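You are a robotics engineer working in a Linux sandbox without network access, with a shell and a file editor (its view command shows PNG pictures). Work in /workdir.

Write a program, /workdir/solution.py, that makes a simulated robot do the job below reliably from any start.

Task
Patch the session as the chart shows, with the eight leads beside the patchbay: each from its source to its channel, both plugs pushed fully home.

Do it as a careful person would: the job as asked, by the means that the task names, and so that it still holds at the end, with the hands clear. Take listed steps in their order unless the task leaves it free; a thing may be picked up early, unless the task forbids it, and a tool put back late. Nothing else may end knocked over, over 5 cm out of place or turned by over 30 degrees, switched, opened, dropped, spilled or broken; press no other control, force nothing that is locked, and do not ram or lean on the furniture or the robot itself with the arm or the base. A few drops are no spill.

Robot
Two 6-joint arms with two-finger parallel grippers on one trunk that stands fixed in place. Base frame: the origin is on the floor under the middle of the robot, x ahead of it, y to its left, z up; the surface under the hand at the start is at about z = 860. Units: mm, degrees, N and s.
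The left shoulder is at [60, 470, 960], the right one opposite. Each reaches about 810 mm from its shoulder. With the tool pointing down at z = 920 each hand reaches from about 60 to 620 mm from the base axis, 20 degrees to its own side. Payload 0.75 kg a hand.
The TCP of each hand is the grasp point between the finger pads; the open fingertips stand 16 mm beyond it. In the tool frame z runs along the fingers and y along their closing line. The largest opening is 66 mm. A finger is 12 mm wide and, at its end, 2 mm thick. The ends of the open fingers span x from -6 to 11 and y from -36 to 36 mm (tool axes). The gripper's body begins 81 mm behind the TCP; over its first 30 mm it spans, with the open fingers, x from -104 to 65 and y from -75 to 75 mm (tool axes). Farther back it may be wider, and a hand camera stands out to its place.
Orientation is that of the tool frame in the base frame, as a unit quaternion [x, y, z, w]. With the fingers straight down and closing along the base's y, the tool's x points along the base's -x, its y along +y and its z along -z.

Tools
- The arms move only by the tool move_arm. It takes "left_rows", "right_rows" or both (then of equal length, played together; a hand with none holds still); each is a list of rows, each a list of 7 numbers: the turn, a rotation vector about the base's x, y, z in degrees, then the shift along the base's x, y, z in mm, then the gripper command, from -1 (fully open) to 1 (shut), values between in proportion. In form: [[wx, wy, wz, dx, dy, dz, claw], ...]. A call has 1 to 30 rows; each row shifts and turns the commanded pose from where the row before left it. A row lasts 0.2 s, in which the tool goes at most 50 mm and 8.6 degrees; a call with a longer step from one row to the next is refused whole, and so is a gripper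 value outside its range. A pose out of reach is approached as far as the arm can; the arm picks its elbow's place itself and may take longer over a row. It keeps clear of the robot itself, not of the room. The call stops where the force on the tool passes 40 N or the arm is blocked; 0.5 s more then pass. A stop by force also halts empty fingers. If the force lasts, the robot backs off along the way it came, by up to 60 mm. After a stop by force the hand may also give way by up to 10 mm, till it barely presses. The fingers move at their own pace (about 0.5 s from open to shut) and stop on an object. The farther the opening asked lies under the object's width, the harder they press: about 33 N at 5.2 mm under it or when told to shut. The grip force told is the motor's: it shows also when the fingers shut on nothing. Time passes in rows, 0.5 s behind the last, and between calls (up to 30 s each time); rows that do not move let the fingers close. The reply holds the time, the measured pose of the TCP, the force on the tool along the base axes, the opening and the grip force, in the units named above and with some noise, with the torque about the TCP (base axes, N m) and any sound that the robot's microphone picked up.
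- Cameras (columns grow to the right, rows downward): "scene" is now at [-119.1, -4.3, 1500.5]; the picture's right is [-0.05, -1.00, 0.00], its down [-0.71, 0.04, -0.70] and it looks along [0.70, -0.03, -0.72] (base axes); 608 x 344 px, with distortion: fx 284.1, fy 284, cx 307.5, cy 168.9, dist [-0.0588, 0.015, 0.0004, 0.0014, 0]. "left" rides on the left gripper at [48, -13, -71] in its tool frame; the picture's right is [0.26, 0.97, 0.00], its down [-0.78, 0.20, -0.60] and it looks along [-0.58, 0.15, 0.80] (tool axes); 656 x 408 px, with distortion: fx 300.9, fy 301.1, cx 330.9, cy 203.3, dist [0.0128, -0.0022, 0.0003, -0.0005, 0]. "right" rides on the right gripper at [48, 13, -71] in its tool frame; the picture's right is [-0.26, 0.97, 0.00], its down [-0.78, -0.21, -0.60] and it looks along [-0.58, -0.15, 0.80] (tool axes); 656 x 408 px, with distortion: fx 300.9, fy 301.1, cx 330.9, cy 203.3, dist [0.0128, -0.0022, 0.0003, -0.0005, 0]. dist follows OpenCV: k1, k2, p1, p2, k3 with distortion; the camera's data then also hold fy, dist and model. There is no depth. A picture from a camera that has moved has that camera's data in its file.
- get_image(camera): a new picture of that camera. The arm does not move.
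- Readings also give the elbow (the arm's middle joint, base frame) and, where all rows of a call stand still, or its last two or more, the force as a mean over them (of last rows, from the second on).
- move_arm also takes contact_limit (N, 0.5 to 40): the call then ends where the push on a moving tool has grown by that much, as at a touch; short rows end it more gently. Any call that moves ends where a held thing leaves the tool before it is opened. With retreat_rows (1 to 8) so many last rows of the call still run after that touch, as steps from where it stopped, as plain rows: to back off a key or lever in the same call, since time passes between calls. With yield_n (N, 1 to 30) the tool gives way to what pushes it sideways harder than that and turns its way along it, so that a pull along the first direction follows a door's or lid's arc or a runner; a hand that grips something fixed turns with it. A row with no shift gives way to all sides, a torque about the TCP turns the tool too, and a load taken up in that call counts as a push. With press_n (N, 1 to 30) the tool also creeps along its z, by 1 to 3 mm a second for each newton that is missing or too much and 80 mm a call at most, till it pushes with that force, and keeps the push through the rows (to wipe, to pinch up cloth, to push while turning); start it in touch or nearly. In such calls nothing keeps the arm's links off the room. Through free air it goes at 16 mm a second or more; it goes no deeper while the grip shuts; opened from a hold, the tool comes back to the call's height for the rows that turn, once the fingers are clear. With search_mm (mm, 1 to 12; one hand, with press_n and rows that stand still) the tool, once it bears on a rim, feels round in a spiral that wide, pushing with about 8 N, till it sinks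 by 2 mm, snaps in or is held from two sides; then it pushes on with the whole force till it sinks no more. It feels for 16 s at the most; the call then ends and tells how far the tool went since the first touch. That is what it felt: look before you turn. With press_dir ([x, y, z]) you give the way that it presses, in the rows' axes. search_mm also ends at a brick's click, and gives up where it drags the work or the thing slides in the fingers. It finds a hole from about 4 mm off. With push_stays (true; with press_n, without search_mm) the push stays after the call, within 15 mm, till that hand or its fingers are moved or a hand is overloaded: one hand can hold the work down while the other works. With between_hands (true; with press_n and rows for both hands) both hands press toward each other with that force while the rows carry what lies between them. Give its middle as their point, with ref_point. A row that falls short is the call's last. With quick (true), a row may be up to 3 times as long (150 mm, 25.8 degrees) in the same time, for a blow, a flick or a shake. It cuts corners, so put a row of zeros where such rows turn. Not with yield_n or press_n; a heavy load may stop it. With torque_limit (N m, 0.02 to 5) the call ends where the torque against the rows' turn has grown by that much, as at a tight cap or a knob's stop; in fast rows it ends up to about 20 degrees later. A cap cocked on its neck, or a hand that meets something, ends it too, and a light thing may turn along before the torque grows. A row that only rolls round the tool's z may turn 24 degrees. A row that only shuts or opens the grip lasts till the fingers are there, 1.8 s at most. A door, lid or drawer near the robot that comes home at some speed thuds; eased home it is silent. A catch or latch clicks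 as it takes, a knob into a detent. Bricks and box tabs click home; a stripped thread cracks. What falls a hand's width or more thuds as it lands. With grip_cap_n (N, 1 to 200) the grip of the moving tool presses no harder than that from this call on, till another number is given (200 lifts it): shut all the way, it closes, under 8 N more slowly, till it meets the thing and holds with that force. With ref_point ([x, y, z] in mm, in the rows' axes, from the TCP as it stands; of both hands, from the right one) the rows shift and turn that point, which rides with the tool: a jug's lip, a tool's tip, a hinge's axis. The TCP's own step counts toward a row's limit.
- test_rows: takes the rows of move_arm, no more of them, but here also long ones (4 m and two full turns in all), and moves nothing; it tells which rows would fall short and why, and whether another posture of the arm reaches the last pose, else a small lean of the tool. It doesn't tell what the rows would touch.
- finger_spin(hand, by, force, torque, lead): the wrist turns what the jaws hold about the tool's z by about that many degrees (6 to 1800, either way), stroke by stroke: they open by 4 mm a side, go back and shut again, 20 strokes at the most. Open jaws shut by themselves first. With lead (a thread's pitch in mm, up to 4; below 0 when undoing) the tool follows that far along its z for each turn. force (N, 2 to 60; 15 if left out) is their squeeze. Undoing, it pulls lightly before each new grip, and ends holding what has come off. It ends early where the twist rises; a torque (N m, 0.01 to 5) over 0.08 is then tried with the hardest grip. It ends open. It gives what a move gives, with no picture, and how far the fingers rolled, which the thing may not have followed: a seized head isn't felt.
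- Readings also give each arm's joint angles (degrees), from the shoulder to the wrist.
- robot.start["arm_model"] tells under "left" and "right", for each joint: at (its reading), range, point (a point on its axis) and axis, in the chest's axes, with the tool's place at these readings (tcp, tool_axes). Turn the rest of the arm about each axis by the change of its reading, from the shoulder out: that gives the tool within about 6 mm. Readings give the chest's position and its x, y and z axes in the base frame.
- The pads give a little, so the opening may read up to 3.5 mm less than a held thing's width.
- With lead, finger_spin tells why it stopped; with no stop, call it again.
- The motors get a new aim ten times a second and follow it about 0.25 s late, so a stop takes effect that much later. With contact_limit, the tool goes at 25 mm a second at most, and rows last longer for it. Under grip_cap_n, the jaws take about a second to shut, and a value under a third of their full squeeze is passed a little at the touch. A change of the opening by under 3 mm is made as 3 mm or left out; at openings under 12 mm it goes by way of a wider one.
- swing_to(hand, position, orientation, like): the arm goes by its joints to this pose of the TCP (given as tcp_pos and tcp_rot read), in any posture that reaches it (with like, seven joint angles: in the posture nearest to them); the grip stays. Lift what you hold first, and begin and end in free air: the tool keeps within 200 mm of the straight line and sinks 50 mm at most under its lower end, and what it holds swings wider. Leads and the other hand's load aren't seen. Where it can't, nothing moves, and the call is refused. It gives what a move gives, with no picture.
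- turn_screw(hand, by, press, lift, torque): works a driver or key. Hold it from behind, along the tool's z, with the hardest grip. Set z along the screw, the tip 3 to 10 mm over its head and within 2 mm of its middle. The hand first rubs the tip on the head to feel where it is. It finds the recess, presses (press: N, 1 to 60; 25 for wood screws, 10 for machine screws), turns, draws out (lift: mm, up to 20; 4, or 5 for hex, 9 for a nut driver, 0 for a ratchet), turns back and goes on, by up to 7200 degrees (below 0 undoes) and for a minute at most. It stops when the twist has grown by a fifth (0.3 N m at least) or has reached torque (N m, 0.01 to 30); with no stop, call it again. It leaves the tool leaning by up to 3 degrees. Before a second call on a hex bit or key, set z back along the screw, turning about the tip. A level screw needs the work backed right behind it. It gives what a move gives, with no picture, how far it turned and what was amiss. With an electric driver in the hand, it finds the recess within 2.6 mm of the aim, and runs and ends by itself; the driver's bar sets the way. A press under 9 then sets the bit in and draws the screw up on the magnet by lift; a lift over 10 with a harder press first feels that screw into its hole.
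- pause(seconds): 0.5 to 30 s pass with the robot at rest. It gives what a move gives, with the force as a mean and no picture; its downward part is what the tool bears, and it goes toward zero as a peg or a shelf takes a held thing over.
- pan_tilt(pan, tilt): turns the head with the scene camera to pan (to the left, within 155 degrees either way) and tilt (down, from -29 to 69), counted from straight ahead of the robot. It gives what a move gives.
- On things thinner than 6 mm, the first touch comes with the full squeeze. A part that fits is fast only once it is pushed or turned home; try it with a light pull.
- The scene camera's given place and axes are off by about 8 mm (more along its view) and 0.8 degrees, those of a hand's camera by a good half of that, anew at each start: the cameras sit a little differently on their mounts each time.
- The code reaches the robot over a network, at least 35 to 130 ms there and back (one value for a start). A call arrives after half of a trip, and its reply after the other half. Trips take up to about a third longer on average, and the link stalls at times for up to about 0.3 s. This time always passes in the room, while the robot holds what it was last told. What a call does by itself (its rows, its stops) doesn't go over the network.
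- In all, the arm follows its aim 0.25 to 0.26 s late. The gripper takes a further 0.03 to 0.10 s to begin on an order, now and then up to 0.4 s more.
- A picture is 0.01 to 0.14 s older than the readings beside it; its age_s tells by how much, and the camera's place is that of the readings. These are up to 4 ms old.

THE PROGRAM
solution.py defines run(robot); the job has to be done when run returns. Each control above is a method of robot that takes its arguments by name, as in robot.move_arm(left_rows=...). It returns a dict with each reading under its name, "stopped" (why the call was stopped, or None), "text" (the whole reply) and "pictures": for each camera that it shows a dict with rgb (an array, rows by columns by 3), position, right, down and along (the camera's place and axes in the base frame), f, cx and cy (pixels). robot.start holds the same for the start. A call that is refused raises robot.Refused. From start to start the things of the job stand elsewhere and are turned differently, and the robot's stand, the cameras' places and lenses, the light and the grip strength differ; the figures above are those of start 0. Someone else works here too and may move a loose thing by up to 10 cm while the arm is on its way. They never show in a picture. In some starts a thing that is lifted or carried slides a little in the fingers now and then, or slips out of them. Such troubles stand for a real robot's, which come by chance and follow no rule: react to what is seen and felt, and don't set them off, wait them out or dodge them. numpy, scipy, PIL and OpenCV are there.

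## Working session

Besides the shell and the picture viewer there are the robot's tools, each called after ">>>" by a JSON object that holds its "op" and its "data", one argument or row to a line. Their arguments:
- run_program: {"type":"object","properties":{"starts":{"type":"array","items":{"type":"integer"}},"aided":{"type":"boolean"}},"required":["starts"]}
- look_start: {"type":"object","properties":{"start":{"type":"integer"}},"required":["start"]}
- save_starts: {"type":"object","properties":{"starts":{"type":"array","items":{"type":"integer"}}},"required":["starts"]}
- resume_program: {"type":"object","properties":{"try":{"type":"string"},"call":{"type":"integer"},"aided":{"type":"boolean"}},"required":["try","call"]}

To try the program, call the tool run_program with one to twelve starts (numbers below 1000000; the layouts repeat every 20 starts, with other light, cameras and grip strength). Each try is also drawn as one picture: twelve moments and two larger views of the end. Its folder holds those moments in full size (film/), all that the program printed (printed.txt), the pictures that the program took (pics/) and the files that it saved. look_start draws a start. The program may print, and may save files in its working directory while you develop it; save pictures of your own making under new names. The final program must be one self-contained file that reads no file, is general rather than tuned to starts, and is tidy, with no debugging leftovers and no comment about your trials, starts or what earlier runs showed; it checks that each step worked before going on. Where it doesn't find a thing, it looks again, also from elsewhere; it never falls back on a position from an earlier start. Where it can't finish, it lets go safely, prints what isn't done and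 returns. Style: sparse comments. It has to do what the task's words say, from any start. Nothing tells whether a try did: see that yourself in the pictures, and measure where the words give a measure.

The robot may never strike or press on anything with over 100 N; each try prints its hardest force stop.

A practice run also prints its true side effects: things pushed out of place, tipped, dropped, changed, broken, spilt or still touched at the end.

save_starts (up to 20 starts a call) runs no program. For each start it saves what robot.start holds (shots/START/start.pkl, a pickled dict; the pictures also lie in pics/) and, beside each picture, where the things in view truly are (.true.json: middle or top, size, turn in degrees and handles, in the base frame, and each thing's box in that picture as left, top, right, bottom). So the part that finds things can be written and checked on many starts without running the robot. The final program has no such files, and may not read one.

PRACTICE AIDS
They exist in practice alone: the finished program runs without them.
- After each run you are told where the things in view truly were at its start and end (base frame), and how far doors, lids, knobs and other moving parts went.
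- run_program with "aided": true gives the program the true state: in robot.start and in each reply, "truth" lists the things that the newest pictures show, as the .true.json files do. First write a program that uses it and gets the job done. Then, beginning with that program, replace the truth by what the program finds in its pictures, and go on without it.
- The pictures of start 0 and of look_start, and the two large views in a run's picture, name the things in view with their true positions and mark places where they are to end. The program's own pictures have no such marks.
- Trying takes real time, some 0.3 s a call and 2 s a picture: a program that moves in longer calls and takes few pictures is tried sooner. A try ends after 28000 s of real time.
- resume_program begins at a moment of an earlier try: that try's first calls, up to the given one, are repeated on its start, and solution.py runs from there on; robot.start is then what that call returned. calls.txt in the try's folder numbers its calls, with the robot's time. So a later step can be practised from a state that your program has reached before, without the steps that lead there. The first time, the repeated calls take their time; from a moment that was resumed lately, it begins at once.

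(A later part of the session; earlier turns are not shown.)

View /workdir/v/a.png

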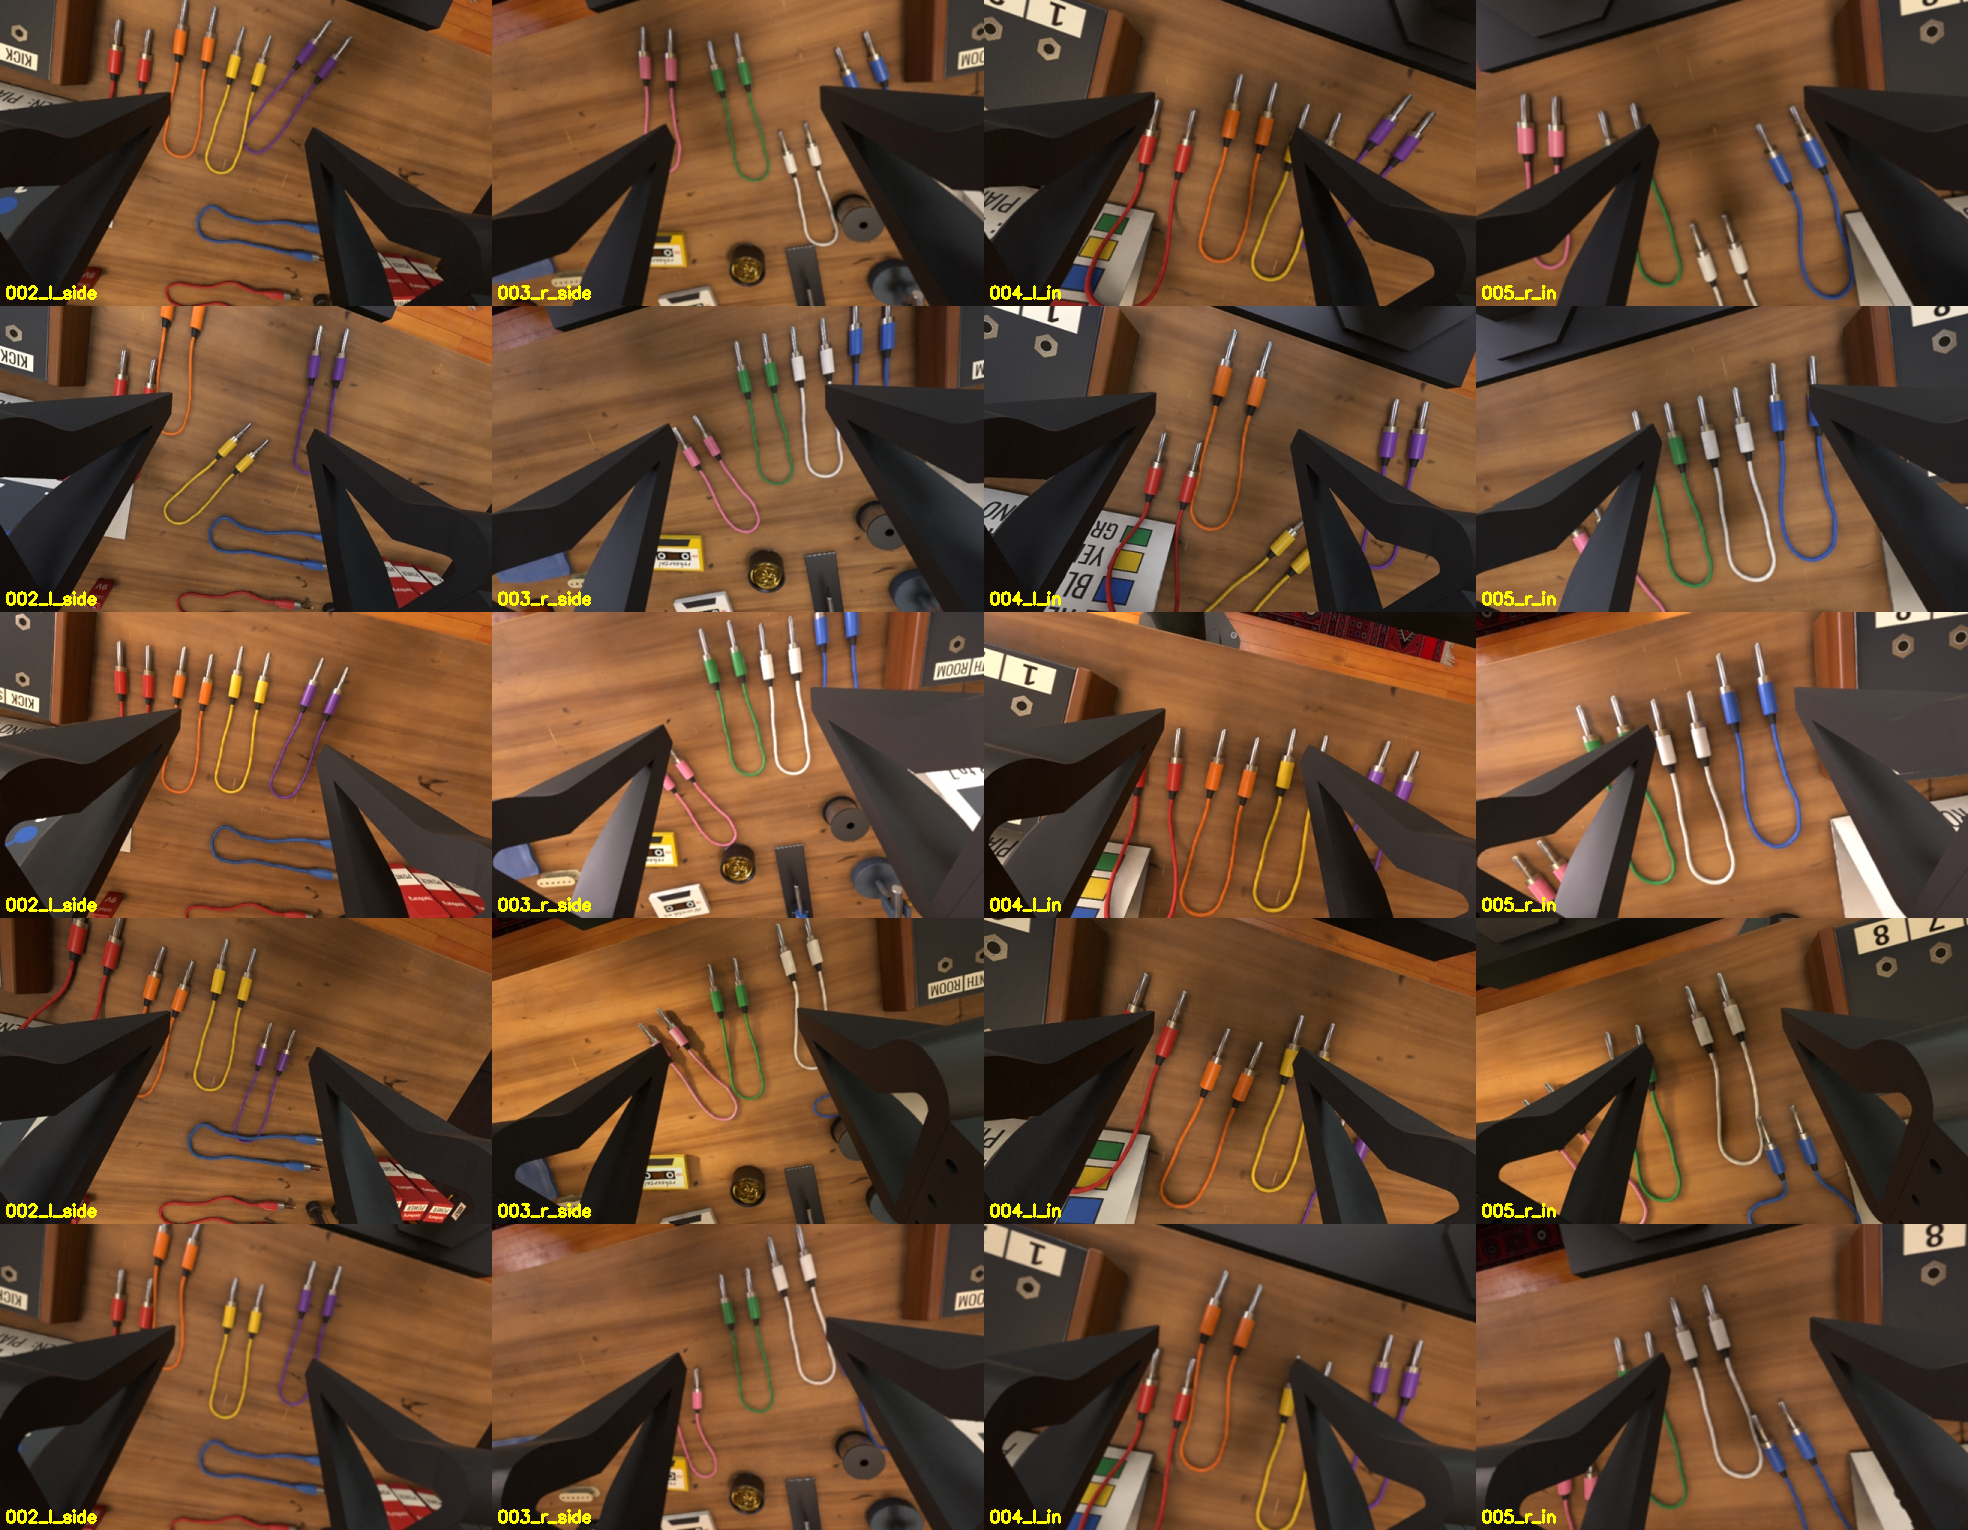

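```bash
cd /workdir; ls; ls src runs; cat src/p0_head.py; cat src/p1_bay.py
```

```text
crop.py
dev.py
e.py
geo.py
kin.py
mg.py
mont.py
pics
runs
shots
solution.py
src
start0
t1.py
tr.py
v
xlib.py
runs:
002_start1
003_start0
004_start0
004_start20
005_start0
006_start0
007_start1
007_start14
007_start16
007_start17
007_start18
007_start19
007_start3
007_start4
007_start6
007_start7
007_start8
007_start9

src:
p0_head.py
p1_bay.py
"""Patches eight leads into a desk patchbay as its chart shows."""
import cv2
import numpy as np
from scipy.optimize import least_squares
from scipy.spatial.transform import Rotation

UP = np.array([0.0, 0.0, 1.0])


def unit(v):
    return np.asarray(v, float) / np.linalg.norm(v)


def turn(vector):
    return Rotation.from_rotvec(vector).as_matrix()


def turn_of(matrix):
    return Rotation.from_matrix(matrix).as_rotvec()


def about_z(degrees):
    return turn(UP * np.radians(degrees))


def heading(v):
    return float(np.degrees(np.arctan2(v[1], v[0])))


def wrap(degrees):
    return (degrees + 180.0) % 360.0 - 180.0


class View:
    """A picture with the place and axes of its camera in some frame."""

    def __init__(self, picture, place=None, axes=None):
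        self.picture = picture
        self.rgb = picture["rgb"]
        self.place = np.array(picture["position"] if place is None else place, float)
        given = np.array([picture["right"], picture["down"], picture["along"]], float).T
        self.axes = Rotation.from_matrix(given).as_matrix() if axes is None else axes
        self.focal = np.array([picture["f"], picture.get("fy", picture["f"])])
        self.centre = np.array([picture["cx"], picture["cy"]])
        self.dist = np.array(picture.get("dist", np.zeros(5)), float)

    def at(self, place, axes):
        return View(self.picture, place, axes)

    def within(self, origin, axes):
        return self.at(axes.T @ (self.place - origin), axes.T @ self.axes)

    def project(self, points):
        q = (np.asarray(points, float) - self.place) @ self.axes
        depth = np.maximum(q[..., 2], 1.0)
        x, y = q[..., 0] / depth, q[..., 1] / depth
        r2 = np.minimum(x * x + y * y, 3.0)
        k1, k2, p1, p2, k3 = self.dist
        gain = 1 + r2 * (k1 + r2 * (k2 + r2 * k3))
        u = x * gain + 2 * p1 * x * y + p2 * (r2 + 2 * x * x)
        v = y * gain + 2 * p2 * x * y + p1 * (r2 + 2 * y * y)
        return np.stack([u, v], -1) * self.focal + self.centre

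    def ray(self, pixel):
        matrix = np.array([[self.focal[0], 0, self.centre[0]], [0, self.focal[1], self.centre[1]], [0, 0, 1]])
        x, y = cv2.undistortPoints(np.array(pixel, float).reshape(1, 1, 2), matrix, self.dist).ravel()
        return unit(self.axes @ [x, y, 1.0])

    def shows(self, pixels, margin=1):
        rows, columns = self.rgb.shape[:2]
        return np.all((pixels >= margin) & (pixels <= np.array([columns, rows]) - 1 - margin), -1)

    def sample(self, image, points):
        """Values of the image at a 2-D array of points, and which of them are in view."""
        pixels = self.project(points).astype(np.float32)
        values = cv2.remap(image, pixels[..., 0], pixels[..., 1], cv2.INTER_LINEAR, borderMode=cv2.BORDER_REPLICATE)
        return values, self.shows(pixels)

    def grey(self):
        return self.rgb.astype(np.float32).mean(2)


def grid(origin, first, second, half_first, half_second, step):
    a = np.arange(-round(half_first / step), round(half_first / step) + 1) * step
    b = np.arange(-round(half_second / step), round(half_second / step) + 1) * step
    return np.asarray(origin, float) + a[:, None, None] * np.asarray(first) + b[None, :, None] * np.asarray(second)


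def peak(score):
    """Row and column of the highest value, to a fraction of a cell."""
    i, j = np.unravel_index(np.argmax(score), score.shape)
    place = [float(i), float(j)]
    for axis, (line, k) in enumerate(((score[:, j], i), (score[i], j))):
        if 0 < k < len(line) - 1:
            place[axis] += 0.5 * (line[k - 1] - line[k + 1]) / min(line[k - 1] - 2 * line[k] + line[k + 1], -1e-6)
    return np.array(place), float(score[i, j])


# The patchbay, in its own frame: origin amid the jacks on the panel, x to the back, y to the left.
PITCH, ROW, BAY_HALF, BAY_HEIGHT = 38.0, 30.0, np.array([70.0, 175.0]), 50.0
LABEL_ROWS, LABEL_HALF, NUT_TOP = ((45.85, 63.15), (-64.55, -44.75)), 18.0, 0.3
EX, EY = np.array([1.0, 0.0, 0.0]), np.array([0.0, 1.0, 0.0])


def jack(row, number):
    return np.array([ROW if row == "source" else -ROW, (4.5 - number) * PITCH, NUT_TOP])


def panel_drawing(points, soft):
    """Brightness of the panel at these points, with edges blurred over `soft` mm."""
    x, y = points[..., 0], points[..., 1]

    def inside(depth):
        return np.clip(0.5 + depth / soft, 0, 1)

    across = (y + 4 * PITCH) % PITCH - PITCH / 2
    in_row = inside(4 * PITCH - np.abs(y))
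    label = sum(inside(x - low) * inside(high - x) for low, high in LABEL_ROWS) * inside(LABEL_HALF - np.abs(across))
    along = np.abs(x) - ROW
    hexagon = np.maximum(np.abs(across), 0.5 * np.abs(across) + 0.866 * np.abs(along))
    nut = inside(7.0 - hexagon) * inside(np.hypot(along, across) - 3.8)
    return ((label + 0.6 * nut) * in_row).astype(np.float32)


def panel_marks():
    """Points of the panel that can be matched, each with the half size of its patch."""
    marks = [(jack(row, n), 9.5, 9.5) for row in ("source", "channel") for n in range(1, 9)]
    for low, high in LABEL_ROWS:
        for k in range(-4, 5):
            marks += [(np.array([x, k * PITCH, 0.0]), 4.0, 5.0) for x in (low, high)]
    return marks


def find_bay(view, height):
    """Origin and heading of the patchbay in a distant view, with the quality of the match."""
    step, best = 3.0, (None, 0.0, -1.0)
    drawing = panel_drawing(grid([0, 0, 0], EX, EY, 69, 165, step), 6.0)
    middle = np.array([380.0, 0.0, height])
    for yaw in range(-20, 21, 2):
        axes = about_z(yaw)
        image, _ = view.sample(view.rgb.min(2).astype(np.float32), grid(middle, axes[:, 0], axes[:, 1], 300, 540, step))
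        score = cv2.matchTemplate(image, drawing, cv2.TM_CCOEFF_NORMED)
        place, quality = peak(score)
        if quality > best[2]:
            offset = (place - (np.array(score.shape) - 1) / 2) * step
            best = (middle + axes[:, :2] @ offset, float(yaw), quality)
    return best


def match_marks(view, grey, reach, step):
    """Correlation map of each mark that the view shows, over shifts of up to `reach` mm."""
    maps = []
    for point, half_x, half_y in panel_marks():
        sight = point - view.place
        distance = np.linalg.norm(sight)
        corners = point + np.array([[a * half_x, b * half_y, 0] for a in (-1, 1) for b in (-1, 1)])
        if not view.shows(view.project(corners)).all() or -sight[2] < 0.25 * distance:
            continue
        soft = max(2 * step, 2.0 * distance / view.focal[0])
        patch = panel_drawing(grid(point, EX, EY, half_x, half_y, step), soft)
        cells = (np.array(patch.shape) - 1) // 2 + round(reach / step)
        image, _ = view.sample(grey, grid(point, EX, EY, cells[0] * step, cells[1] * step, step))
        contrast = cv2.matchTemplate(image, patch - patch.mean(), cv2.TM_CCORR) / (patch.var() * patch.size)
        maps.append((point, cv2.matchTemplate(image, patch, cv2.TM_CCOEFF_NORMED) * np.clip(contrast / 25, 0, 1)))
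    return maps


def fit_view(view, prior, points, pixels, slack):
    """The view moved so that the points fall on their pixels; `slack` bounds it to the prior in mm and degrees."""
    def moved(x):
        return view.at(view.place + x[:3], turn(x[3:] / 100) @ view.axes)

    def errors(x):
        trial = moved(x)
        miss = (trial.project(points) - pixels) / 0.7
        size = np.linalg.norm(miss, axis=1, keepdims=True) + 1e-9
        miss *= np.sqrt(4 * np.log1p(size ** 2 / 4)) / size
        return np.r_[miss.ravel(), (trial.place - prior.place) / slack[0],
                     np.degrees(turn_of(trial.axes @ prior.axes.T)) / slack[1]]

    result = least_squares(errors, np.zeros(6), max_nfev=30)
    fitted = moved(result.x)
    good = np.linalg.norm(fitted.project(points) - pixels, axis=1) < 2.0
    return fitted, good, np.linalg.inv(result.jac.T @ result.jac)


def register(prior, reach=16.0, slack=(8.0, 3.0)):
    """Corrects a view in the patchbay's frame by the panel's marks. Returns it, their count and its covariance."""
    grey, view = prior.grey(), prior
    maps = match_marks(view, grey, reach, 1.0)
    if len(maps) < 4:
        return None
    votes = sum(cv2.dilate(np.clip(m, 0, 1) ** 3, np.ones((3, 3))) for _, m in maps)
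    shift = peak(cv2.GaussianBlur(votes, (0, 0), 1.5))[0] - round(reach)
    view = view.at(view.place - np.r_[shift, 0], view.axes)
    for span, step in ((7.0, 0.5), (3.0, 0.5), (1.5, 0.25)):
        points, pixels = [], []
        for point, score in match_marks(view, grey, span, step):
            place, quality = peak(score)
            offset = place * step - span
            if quality > 0.68 and np.abs(offset).max() < span - step:
                points.append(point)
                pixels.append(view.project(point + np.r_[offset, 0]))
        if len(points) < 4:
            return None
        view, good, covariance = fit_view(view, prior, np.array(points), np.array(pixels), slack)
    view.marks = (np.array(points), np.array(pixels), good)
    return (view, int(good.sum()), covariance) if good.sum() >= 4 else None
```

```bash
cd /workdir; cat xlib.py; cat e.py; cat dev.py; cat kin.py; cat mg.py crop.py; nproc; free -g
```

```text
import time, pickle, os, json
import numpy as np, cv2
from scipy.spatial.transform import Rotation as Rot
np.set_printoptions(precision=1, suppress=True, linewidth=200)
DOWN=Rot.from_quat([0,1,0,0])
def ori(yaw=0,pitch=0):
    return Rot.from_euler('z',yaw,degrees=True)*Rot.from_euler('y',pitch,degrees=True)*DOWN
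def claw(gap): return float(np.clip(1-2*gap/66,-1,1))
class X:
    def __init__(s,robot):
        s.robot=robot; s.r=robot.start; s.n=0; s.log=[]
        s.cmd={h:s.pose(h) for h in ('left','right')}
        s.g={h:(1 if s.r[h+'_grip_force']>5 else claw(s.r[h+'_finger_gap'])) for h in s.cmd}
    def pose(s,h): return np.array(s.r[h+'_tcp_pos']), Rot.from_quat(s.r[h+'_tcp_rot'])
    def call(s,h,rows,**kw):
        r=s.robot.move_arm(**{h+'_rows':[[float(v) for v in w] for w in rows]},**kw); s.r=r; s.n+=1
        p,R=s.cmd[h]
        for w in rows: p=p+np.array(w[3:6]); R=Rot.from_rotvec(w[:3],degrees=True)*R
        s.cmd[h]=(p,R); s.g[h]=rows[-1][6]
        q,Q=s.pose(h)
        print(s.n,h,'at',q,'err',q-p,(Q*R.inv()).as_rotvec(degrees=True),'F',r[h+'_contact_force'],'gap',r[h+'_finger_gap'],r[h+'_grip_force'],'t',r['clock'],r['stopped'],flush=True)
        extra={k:v for k,v in r.items() if k not in s.robot.start and 'mean force' not in k and 'allow' not in k}
        if extra: print('   ',extra)
        if r['stopped'] or np.linalg.norm(q-p)>20:
            print('   TEXT',[l for l in r['text'].split('\n') if not l.startswith(('left_','right_','chest','head'))]); s.cmd[h]=(q,Q)
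        s.log.append(dict(h=h,rows=rows,kw=kw,cmd=(p,R.as_quat()),r={k:v for k,v in r.items() if k!='pictures'}))
        return r
    def go(s,h,p,R=None,gap=None,v=35,hold=0,**kw):
        p0,R0=s.cmd[h]; R=R0 if R is None else R
        g=s.g[h] if gap is None else claw(gap)
        d=np.array(p,float)-p0; w=(R*R0.inv()).as_rotvec(degrees=True)
        n=int(max(np.linalg.norm(d)/v,np.linalg.norm(w)/8))+1
        return s.call(h,[[*(w/n),*(d/n),g]]*n+[[0,0,0,0,0,0,g]]*hold,**kw)
    def by(s,h,d,**kw): return s.go(h,s.cmd[h][0]+np.array(d,float),**kw)
    def img(s,c,tag=''):
        r=s.robot.get_image(camera=c); s.n+=1
        p=r['pictures'][c]; s.truth=r.get('truth')
        os.makedirs('im',exist_ok=True); cv2.imwrite(f'im/{s.n:03d}_{c[0]}_{tag}.png',p['rgb'][...,::-1])
        s.log.append(dict(img=f'im/{s.n:03d}_{c[0]}_{tag}.png',pic={k:v for k,v in p.items() if k!='rgb'},truth=s.truth,r={k:v for k,v in s.r.items() if k!='pictures'}))
        return p
    def show(s,name):
        T=s.truth['things'] if isinstance(s.truth,dict) else s.truth
        for t in T or []:
            if name in t['name']: print('    T',{k:v for k,v in t.items() if k not in('size','box')})
    def save(s): pickle.dump(s.log,open('log.pkl','wb'))
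def ray(p,u):
    K=np.array([[p['f'],0,p['cx']],[0,p['fy'],p['cy']],[0,0,1]])
    n=cv2.undistortPoints(np.array(u,float).reshape(1,1,2),K,np.array(p['dist'],float)).ravel()
    return np.array(p['right'])*n[0]+np.array(p['down'])*n[1]+np.array(p['along'])
def onplane(p,u,z):
    d=ray(p,u); o=np.array(p['position']); return o+d*(z-o[2])/d[2]
def blobs(p,h0,h1,smin=170):
    hsv=cv2.cvtColor(p['rgb'],cv2.COLOR_RGB2HSV)
    m=((hsv[...,0]>=h0)&(hsv[...,0]<=h1)&(hsv[...,1]>smin)&(hsv[...,2]>110)).astype(np.uint8)
    m=cv2.morphologyEx(m,cv2.MORPH_OPEN,cv2.getStructuringElement(cv2.MORPH_ELLIPSE,(13,13)))
    n,l,st,c=cv2.connectedComponentsWithStats(m)
    return [c[i] for i in range(1,n) if st[i,4]>200]
def run(robot):
    x=X(robot); L='left'; R='right'
    try:
        def both(pl,Rl,pr,Rr):
            rows={}
            n=12
            for h,p,Q in ((L,pl,Rl),(R,pr,Rr)):
                p0,R0=x.cmd[h]; d=np.array(p,float)-p0; w=(Q*R0.inv()).as_rotvec(degrees=True)
                rows[h+'_rows']=[[*map(float,w/n),*map(float,d/n),-1]]*n; x.cmd[h]=(np.array(p,float),Q)
            x.r=robot.move_arm(**rows)
        o,yaw,q=find_bay(View(robot.start['pictures']['scene']),910)
        both([300,480,1100],ori(0,0),[300,-480,1100],ori(0,0))
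        x.img('scene','all')
        both(o+[40,370,190],ori(0,20),o+[40,-370,190],ori(0,20))
        x.img(L,'side'); x.img(R,'side')
        both(o+[0,270,90],ori(0,30),o+[0,-270,90],ori(0,30))
        x.img(L,'in'); x.img(R,'in')
        both(o+[0,440,90],ori(0,30),o+[0,-420,90],ori(0,30))
        x.img(L,'out'); x.img(R,'out')
    finally: x.save()
import glob, json, pickle, time, sys
exec(''.join(open(f).read() for f in sorted(glob.glob('/workdir/src/p*.py'))))
np.set_printoptions(precision=2, suppress=True, linewidth=200)
def load(png):
    j=json.load(open(png[:-4]+'.json')); j['rgb']=cv2.imread(png)[...,::-1].copy(); return j
def start(s): return pickle.load(open(f'/workdir/shots/{s}/start.pkl','rb'))
def logpics(run):
    out=[]
    for e in pickle.load(open(f'/workdir/runs/{run}/log.pkl','rb')):
        if 'img' in e:
            e['pic']['rgb']=cv2.imread(f'/workdir/runs/{run}/'+e['img'])[...,::-1].copy(); out.append(e)
    return out
def tile(ims,cols,path='v/a.png'):
    H=max(i.shape[0] for i in ims); W=max(i.shape[1] for i in ims)
    ims=[np.pad(i,((0,H-i.shape[0]),(0,W-i.shape[1]),(0,0))) for i in ims]
    while len(ims)%cols: ims.append(ims[0]*0)
    cv2.imwrite(path,np.vstack([np.hstack(ims[i:i+cols]) for i in range(0,len(ims),cols)])[...,::-1])
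def dot(im,u,c=(0,255,0),r=2): cv2.circle(im,(int(round(u[0]*16)),int(round(u[1]*16))),int(r*16),c,1,cv2.LINE_AA,4)
import numpy as np, pickle
from scipy.spatial.transform import Rotation as Rot
np.set_printoptions(precision=2, suppress=True, linewidth=200)
J6=[0,1,3,4,5,6]
class Kin:
    def __init__(s,m,chest=(0,0,959.8)):
        s.at=np.radians(np.array(m['at'])[J6]); s.pt=np.array(m['point'])[J6]+chest; s.ax=np.array(m['axis'])[J6]
        s.ax/=np.linalg.norm(s.ax,axis=1)[:,None]
        s.tcp=np.array(m['tcp'])+chest; s.R=Rot.from_matrix(np.array(m['tool_axes']).T).as_matrix(); s.rng=np.radians(np.array(m['range'])[J6])
    def fk(s,q):
        R=np.eye(3); t=np.zeros(3); P=[];A=[]
        for i in range(6):
            P.append(R@s.pt[i]+t); A.append(R@s.ax[i])
            Ri=Rot.from_rotvec(s.ax[i]*(q[i]-s.at[i])).as_matrix()
            t=t+R@(s.pt[i]-Ri@s.pt[i]); R=R@Ri
        p=R@s.tcp+t; P=np.array(P);A=np.array(A)
        return p,R@s.R,np.vstack([np.cross(A,p-P).T,A.T]),P
    def ik(s,p,R,q):
        q=q.copy()
        for i in range(40):
            a,B,J,_=s.fk(q); e=np.r_[p-a,Rot.from_matrix(R@B.T).as_rotvec()*200]; J=J.copy(); J[3:]*=200
            if np.linalg.norm(e)<0.02: break
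            d=np.linalg.solve(J.T@J+25*np.eye(6),J.T@e); q=np.clip(q+d*min(1,0.4/np.abs(d).max()),s.rng[:,0],s.rng[:,1])
        return q,np.linalg.norm(e)
if __name__=='__main__':
    for run,s in (('004_start0',0),('005_start0',0)):
        st=pickle.load(open(f'shots/{s}/start.pkl','rb')); K={h:Kin(st['arm_model'][h]) for h in ('left','right')}
        for e in pickle.load(open(f'runs/{run}/log.pkl','rb')):
            if 'rows' not in e: continue
            h=e['h']; r=e['r']; k=K[h]; q=np.radians(np.array(r[h+'_joint angles'])[J6]); p,R,J,_=k.fk(q)
            pm=np.array(r[h+'_tcp_pos']); Rm=Rot.from_quat(r[h+'_tcp_rot']).as_matrix()
            d=np.r_[e['cmd'][0]-pm,(Rot.from_quat(e['cmd'][1])*Rot.from_matrix(Rm).inv()).as_rotvec()]
            dq=np.linalg.solve(J,d); Jm=J.copy(); Jm[:3]/=1000
            tau=-Jm.T@np.r_[r[h+'_contact_force'],r[h+'_torque']]
            print(h[0],'fkerr',p-pm,'q',np.degrees(q).round(),'dq',np.degrees(dq),'tau',tau,'S' if r['stopped'] else '')
import sys, cv2, numpy as np
# usage: mg.py out cols scale files...
out,cols,sc=sys.argv[1],int(sys.argv[2]),float(sys.argv[3])
ims=[]
for f in sys.argv[4:]:
    im=cv2.imread(f)
    c=np.zeros((408,656,3),np.uint8); 
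    if im.shape[0]>408 or im.shape[1]>656:
        k=min(408/im.shape[0],656/im.shape[1]); im=cv2.resize(im,None,fx=k,fy=k,interpolation=cv2.INTER_AREA)
    c[:im.shape[0],:im.shape[1]]=im[:408,:656]
    c=cv2.resize(c,None,fx=sc,fy=sc,interpolation=cv2.INTER_CUBIC if sc>1 else cv2.INTER_AREA)
    cv2.putText(c,f.split('/')[-1][:-4],(5,c.shape[0]-8),0,0.55,(0,255,255),2)
    ims.append(c)
while len(ims)%cols: ims.append(np.zeros_like(ims[0]))
cv2.imwrite(out,np.vstack([np.hstack(ims[i:i+cols]) for i in range(0,len(ims),cols)]))
import sys, cv2, numpy as np
# crop.py out scale file x0 y0 x1 y1 [file ...]
out,sc=sys.argv[1],float(sys.argv[2]); a=sys.argv[3:]; ims=[]
for i in range(0,len(a),5):
    im=cv2.imread(a[i]); x0,y0,x1,y1=map(int,a[i+1:i+5])
    c=cv2.resize(im[y0:y1,x0:x1],None,fx=sc,fy=sc,interpolation=cv2.INTER_CUBIC)
    c=(255*(c/255.)**0.7).astype(np.uint8)
    for x in range((x0//20+1)*20,x1,20): cv2.putText(c,str(x),(int((x-x0+.5)*sc),12),0,0.35,(0,255,255),1); cv2.line(c,(int((x-x0+.5)*sc),0),(int((x-x0+.5)*sc),6),(0,255,255))
    for y in range((y0//20+1)*20,y1,20): cv2.putText(c,str(y),(6,int((y-y0+.5)*sc)+4),0,0.35,(0,255,255),1); cv2.line(c,(0,int((y-y0+.5)*sc)),(6,int((y-y0+.5)*sc)),(0,255,255))
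    ims.append(c)
H=max(i.shape[0] for i in ims)
cv2.imwrite(out,np.hstack([np.pad(i,((0,H-i.shape[0]),(0,4),(0,0))) for i in ims]))
2
               total        used        free      shared  buff/cache   available
Mem:               3           0           3           0           0           3
Swap:              0           0           0
```

View /workdir/start0/pics/000_scene.png

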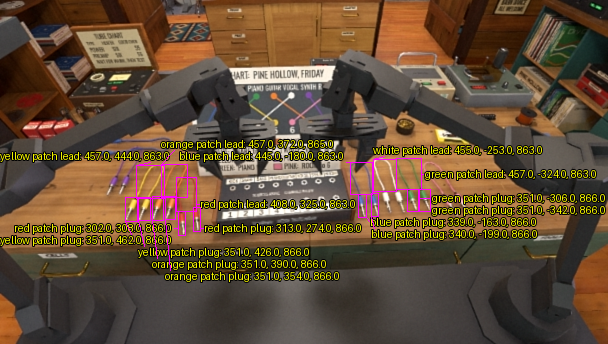

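```bash
cd /workdir; ls runs/005_start0 runs/005_start0/im runs/005_start0/film runs/004_start0/im; cat runs/005_start0/printed.txt | cut -c1-260 | tail -50; ls runs/007_start1/im
```

```text
runs/004_start0/im:
004_l_pre.png
006_l_pre2.png
008_l_down.png
010_l_shut.png
012_l_up.png
014_s_.png
016_s_.png
018_r_hang.png
019_r_hang.png
020_r_hang.png
021_r_hang.png
022_l_held.png

runs/005_start0:
calls.txt
film
film.png
im
log.pkl
pics
printed.txt
solution.py

runs/005_start0/film:
00_0s.png
01_6s.png
02_11s.png
03_11s.png
04_18s.png
05_24s.png
06_30s.png
07_53s.png
08_58s.png
09_58s.png
10_63s.png
11_63s.png

runs/005_start0/im:
005_l_far.png
007_l_near.png
009_l_near.png
011_l_near.png
012_r_near.png
014_l_in.png
015_r_in.png
017_l_in.png
019_l_in.png
021_l_in.png
022_r_in.png
024_l_open.png
026_l_off.png
028_s_.png
029_r_.png
10 left at [381.2 118.8 980.2] err [-1.8  4.8 -2.8] [-0.4  1.8  0.2] F [-2.4, 2.9, 2.4] gap 11.5 33.3 t 34.2 None
   held [382.0, 106.0, 957.0] 4 -37.0 [920.0, 993.0]
13 left at [381.2 117.2 944.8] err [ -1.8   3.2 -38.2] [-2.3 -3.1  1.4] F [1.6, 0.2, 0.9] gap 11.9 33.1 t 53.3 stopped in row 3 (left hand): it sank and bears again, or is held from two sides; the commanded pose is now the measured one
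    {'the left tool went since the first touch': [-2.9, -0.7, -14.6], 'stopped in row 3 (left hand)': 'it sank and bears again, or is held from two sides; the commanded pose is now the measured one'}
   TEXT ['clock: 53.3', "left joints allow a turn about the tool's z of: [40.0, -310.0]", 'the left tool went since the first touch: [-2.9, -0.7, -14.6]', 'stopped in row 3 (left hand): it sank and bears again, or is held from two sides; the commanded pose is 
clock: 53.3
left_tcp_pos: [381.2, 117.2, 944.8]
left_tcp_rot: [0.432, 0.758, -0.229, 0.432]
left_contact_force: [1.6, 0.2, 0.9]
left_mean force: [-0.18, 0.24, 8.85]
left_torque: [0.12, 0.07, -0.08]
left_finger_gap: 11.9
left_grip_force: 33.1
left_joint angles: [42.3, 5.9, 0.0, 126.8, 127.9, 16.5, -139.0]
left_elbow: [127.1, 409.0, 1252.0]
right_tcp_pos: [297.7, -117.9, 1029.5]
right_tcp_rot: [-0.566, 0.797, 0.122, 0.175]
right_contact_force: [-1.7, -2.8, -1.5]
right_mean force: [2.24, 3.11, -1.16]
right_torque: [0.09, -0.11, -0.02]
right_finger_gap: 65.9
right_grip_force: 0.0
right_joint angles: [52.5, -2.0, 0.0, 101.7, 8.7, 57.0, -21.5]
right_elbow: [89.8, -431.2, 1261.9]
left joints allow a turn about the tool's z of: [40.0, -310.0]
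the left tool went since the first touch: [-2.9, -0.7, -14.6]
chest position: [-0.1, -0.0, 959.8]
chest axes: [[1.0, 0.0, 0.0001], [0.0, 1.0, 0.0], [-0.0001, 0.0, 1.0]]
head pan, tilt: [-2.8, 45.7]
stopped in row 3 (left hand): it sank and bears again, or is held from two sides; the commanded pose is now the measured one
   held [383.0, 103.0, 923.0] 1 -37.0 [887.0, 959.0]
16 left at [382.4 116.4 943.7] err [ 1.2 -0.8 -1.1] [-1.7 -1.6  0.1] F [-13.5, 15.9, 19.3] gap 11.5 33.4 t 55.4 None
   held [383.0, 103.0, 923.0] 1 -37.0 [887.0, 959.0]
18 left at [382.8 116.1 943.2] err [ 1.6 -1.1 -1.6] [-2.3 -2.2  0. ] F [-18.4, 20.4, 24.0] gap 11.9 33.2 t 57.2 None
   held [383.0, 103.0, 923.0] 1 -36.0 [887.0, 959.0]
20 left at [382.7 115.2 942.3] err [ 1.5 -2.  -2.5] [-2.9 -2.8 -0.1] F [-1.8, 1.2, -0.1] gap 11.9 33.1 t 58.4 stopped in row 3 (left hand): the force on the tool passed its limit at 40 N (the readings are from after the stop); the commanded pose is now the mea
    {'stops so far': '1, the hardest at 40 N', 'stopped in row 3 (left hand)': 'the force on the tool passed its limit at 40 N (the readings are from after the stop); the commanded pose is now the measured one'}
   TEXT ['clock: 58.4', "left joints allow a turn about the tool's z of: [20.0, -330.0]", 'stops so far: 1, the hardest at 40 N', 'stopped in row 3 (left hand): the force on the tool passed its limit at 40 N (the readings are from after the stop); the commande
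   held [383.0, 103.0, 923.0] 1 -36.0 [887.0, 959.0]
23 left at [381.8 114.8 941.6] err [-0.9 -0.4 -0.7] [ 0.2  0.4 -0.3] F [-1.6, 1.0, -2.3] gap 25.9 0.1 t 59.5 None
    {'stops so far': '1, the hardest at 40 N'}
   held [383.0, 103.0, 923.0] 0 -36.0 [887.0, 959.0]
25 left at [ 363.3  146.4 1002.2] err [ 0.6 -3.8 -0.1] [-0.1  0.3 -0.3] F [4.9, -6.6, -1.8] gap 25.9 0.1 t 60.8 None
    {'stops so far': '1, the hardest at 40 N'}
   held [383.0, 103.0, 923.0] 0 -36.0 [887.0, 959.0]
27 left at [ 301.6  251.2 1082.7] err [1.6 1.2 2.7] [-0.3  0.1  0.1] F [-4.6, 6.4, -4.9] gap 25.9 0.0 t 63.0 None
    {'stops so far': '1, the hardest at 40 N'}
    T {'name': 'yellow patch lead', 'centre': [399.0, 92.0, 938.0], 'corners': [[393.0, 193.0, 919.0], [409.0, 29.0, 938.0], [409.0, 29.0, 938.0], [393.0, 193.0, 919.0]], 'top_z': 982.0}
    T {'name': 'yellow patch plug', 'centre': [389.0, 228.0, 918.0], 'yaw': -173.0, 'tilt': 90, 'foot_top_z': [909.0, 928.0]}
    T {'name': 'yellow patch plug', 'centre': [383.0, 103.0, 923.0], 'yaw': -36.0, 'tilt': 0, 'foot_top_z': [887.0, 959.0]}
001_s_all.png
002_l_side.png
003_r_side.png
004_l_in.png
005_r_in.png
006_l_out.png
007_r_out.png
```

```bash
cd /workdir; python mg.py v/a.png 3 1 runs/005_start0/im/0{11_l_near,12_r_near,14_l_in,15_r_in,22_r_in,24_l_open,26_l_off,28_s_,29_r_}.png; python mg.py v/b.png 3 1 runs/004_start0/im/0{04_l_pre,06_l_pre2,08_l_down,10_l_shut,12_l_up,18_r_hang}.png
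```

```text
(no output)
```

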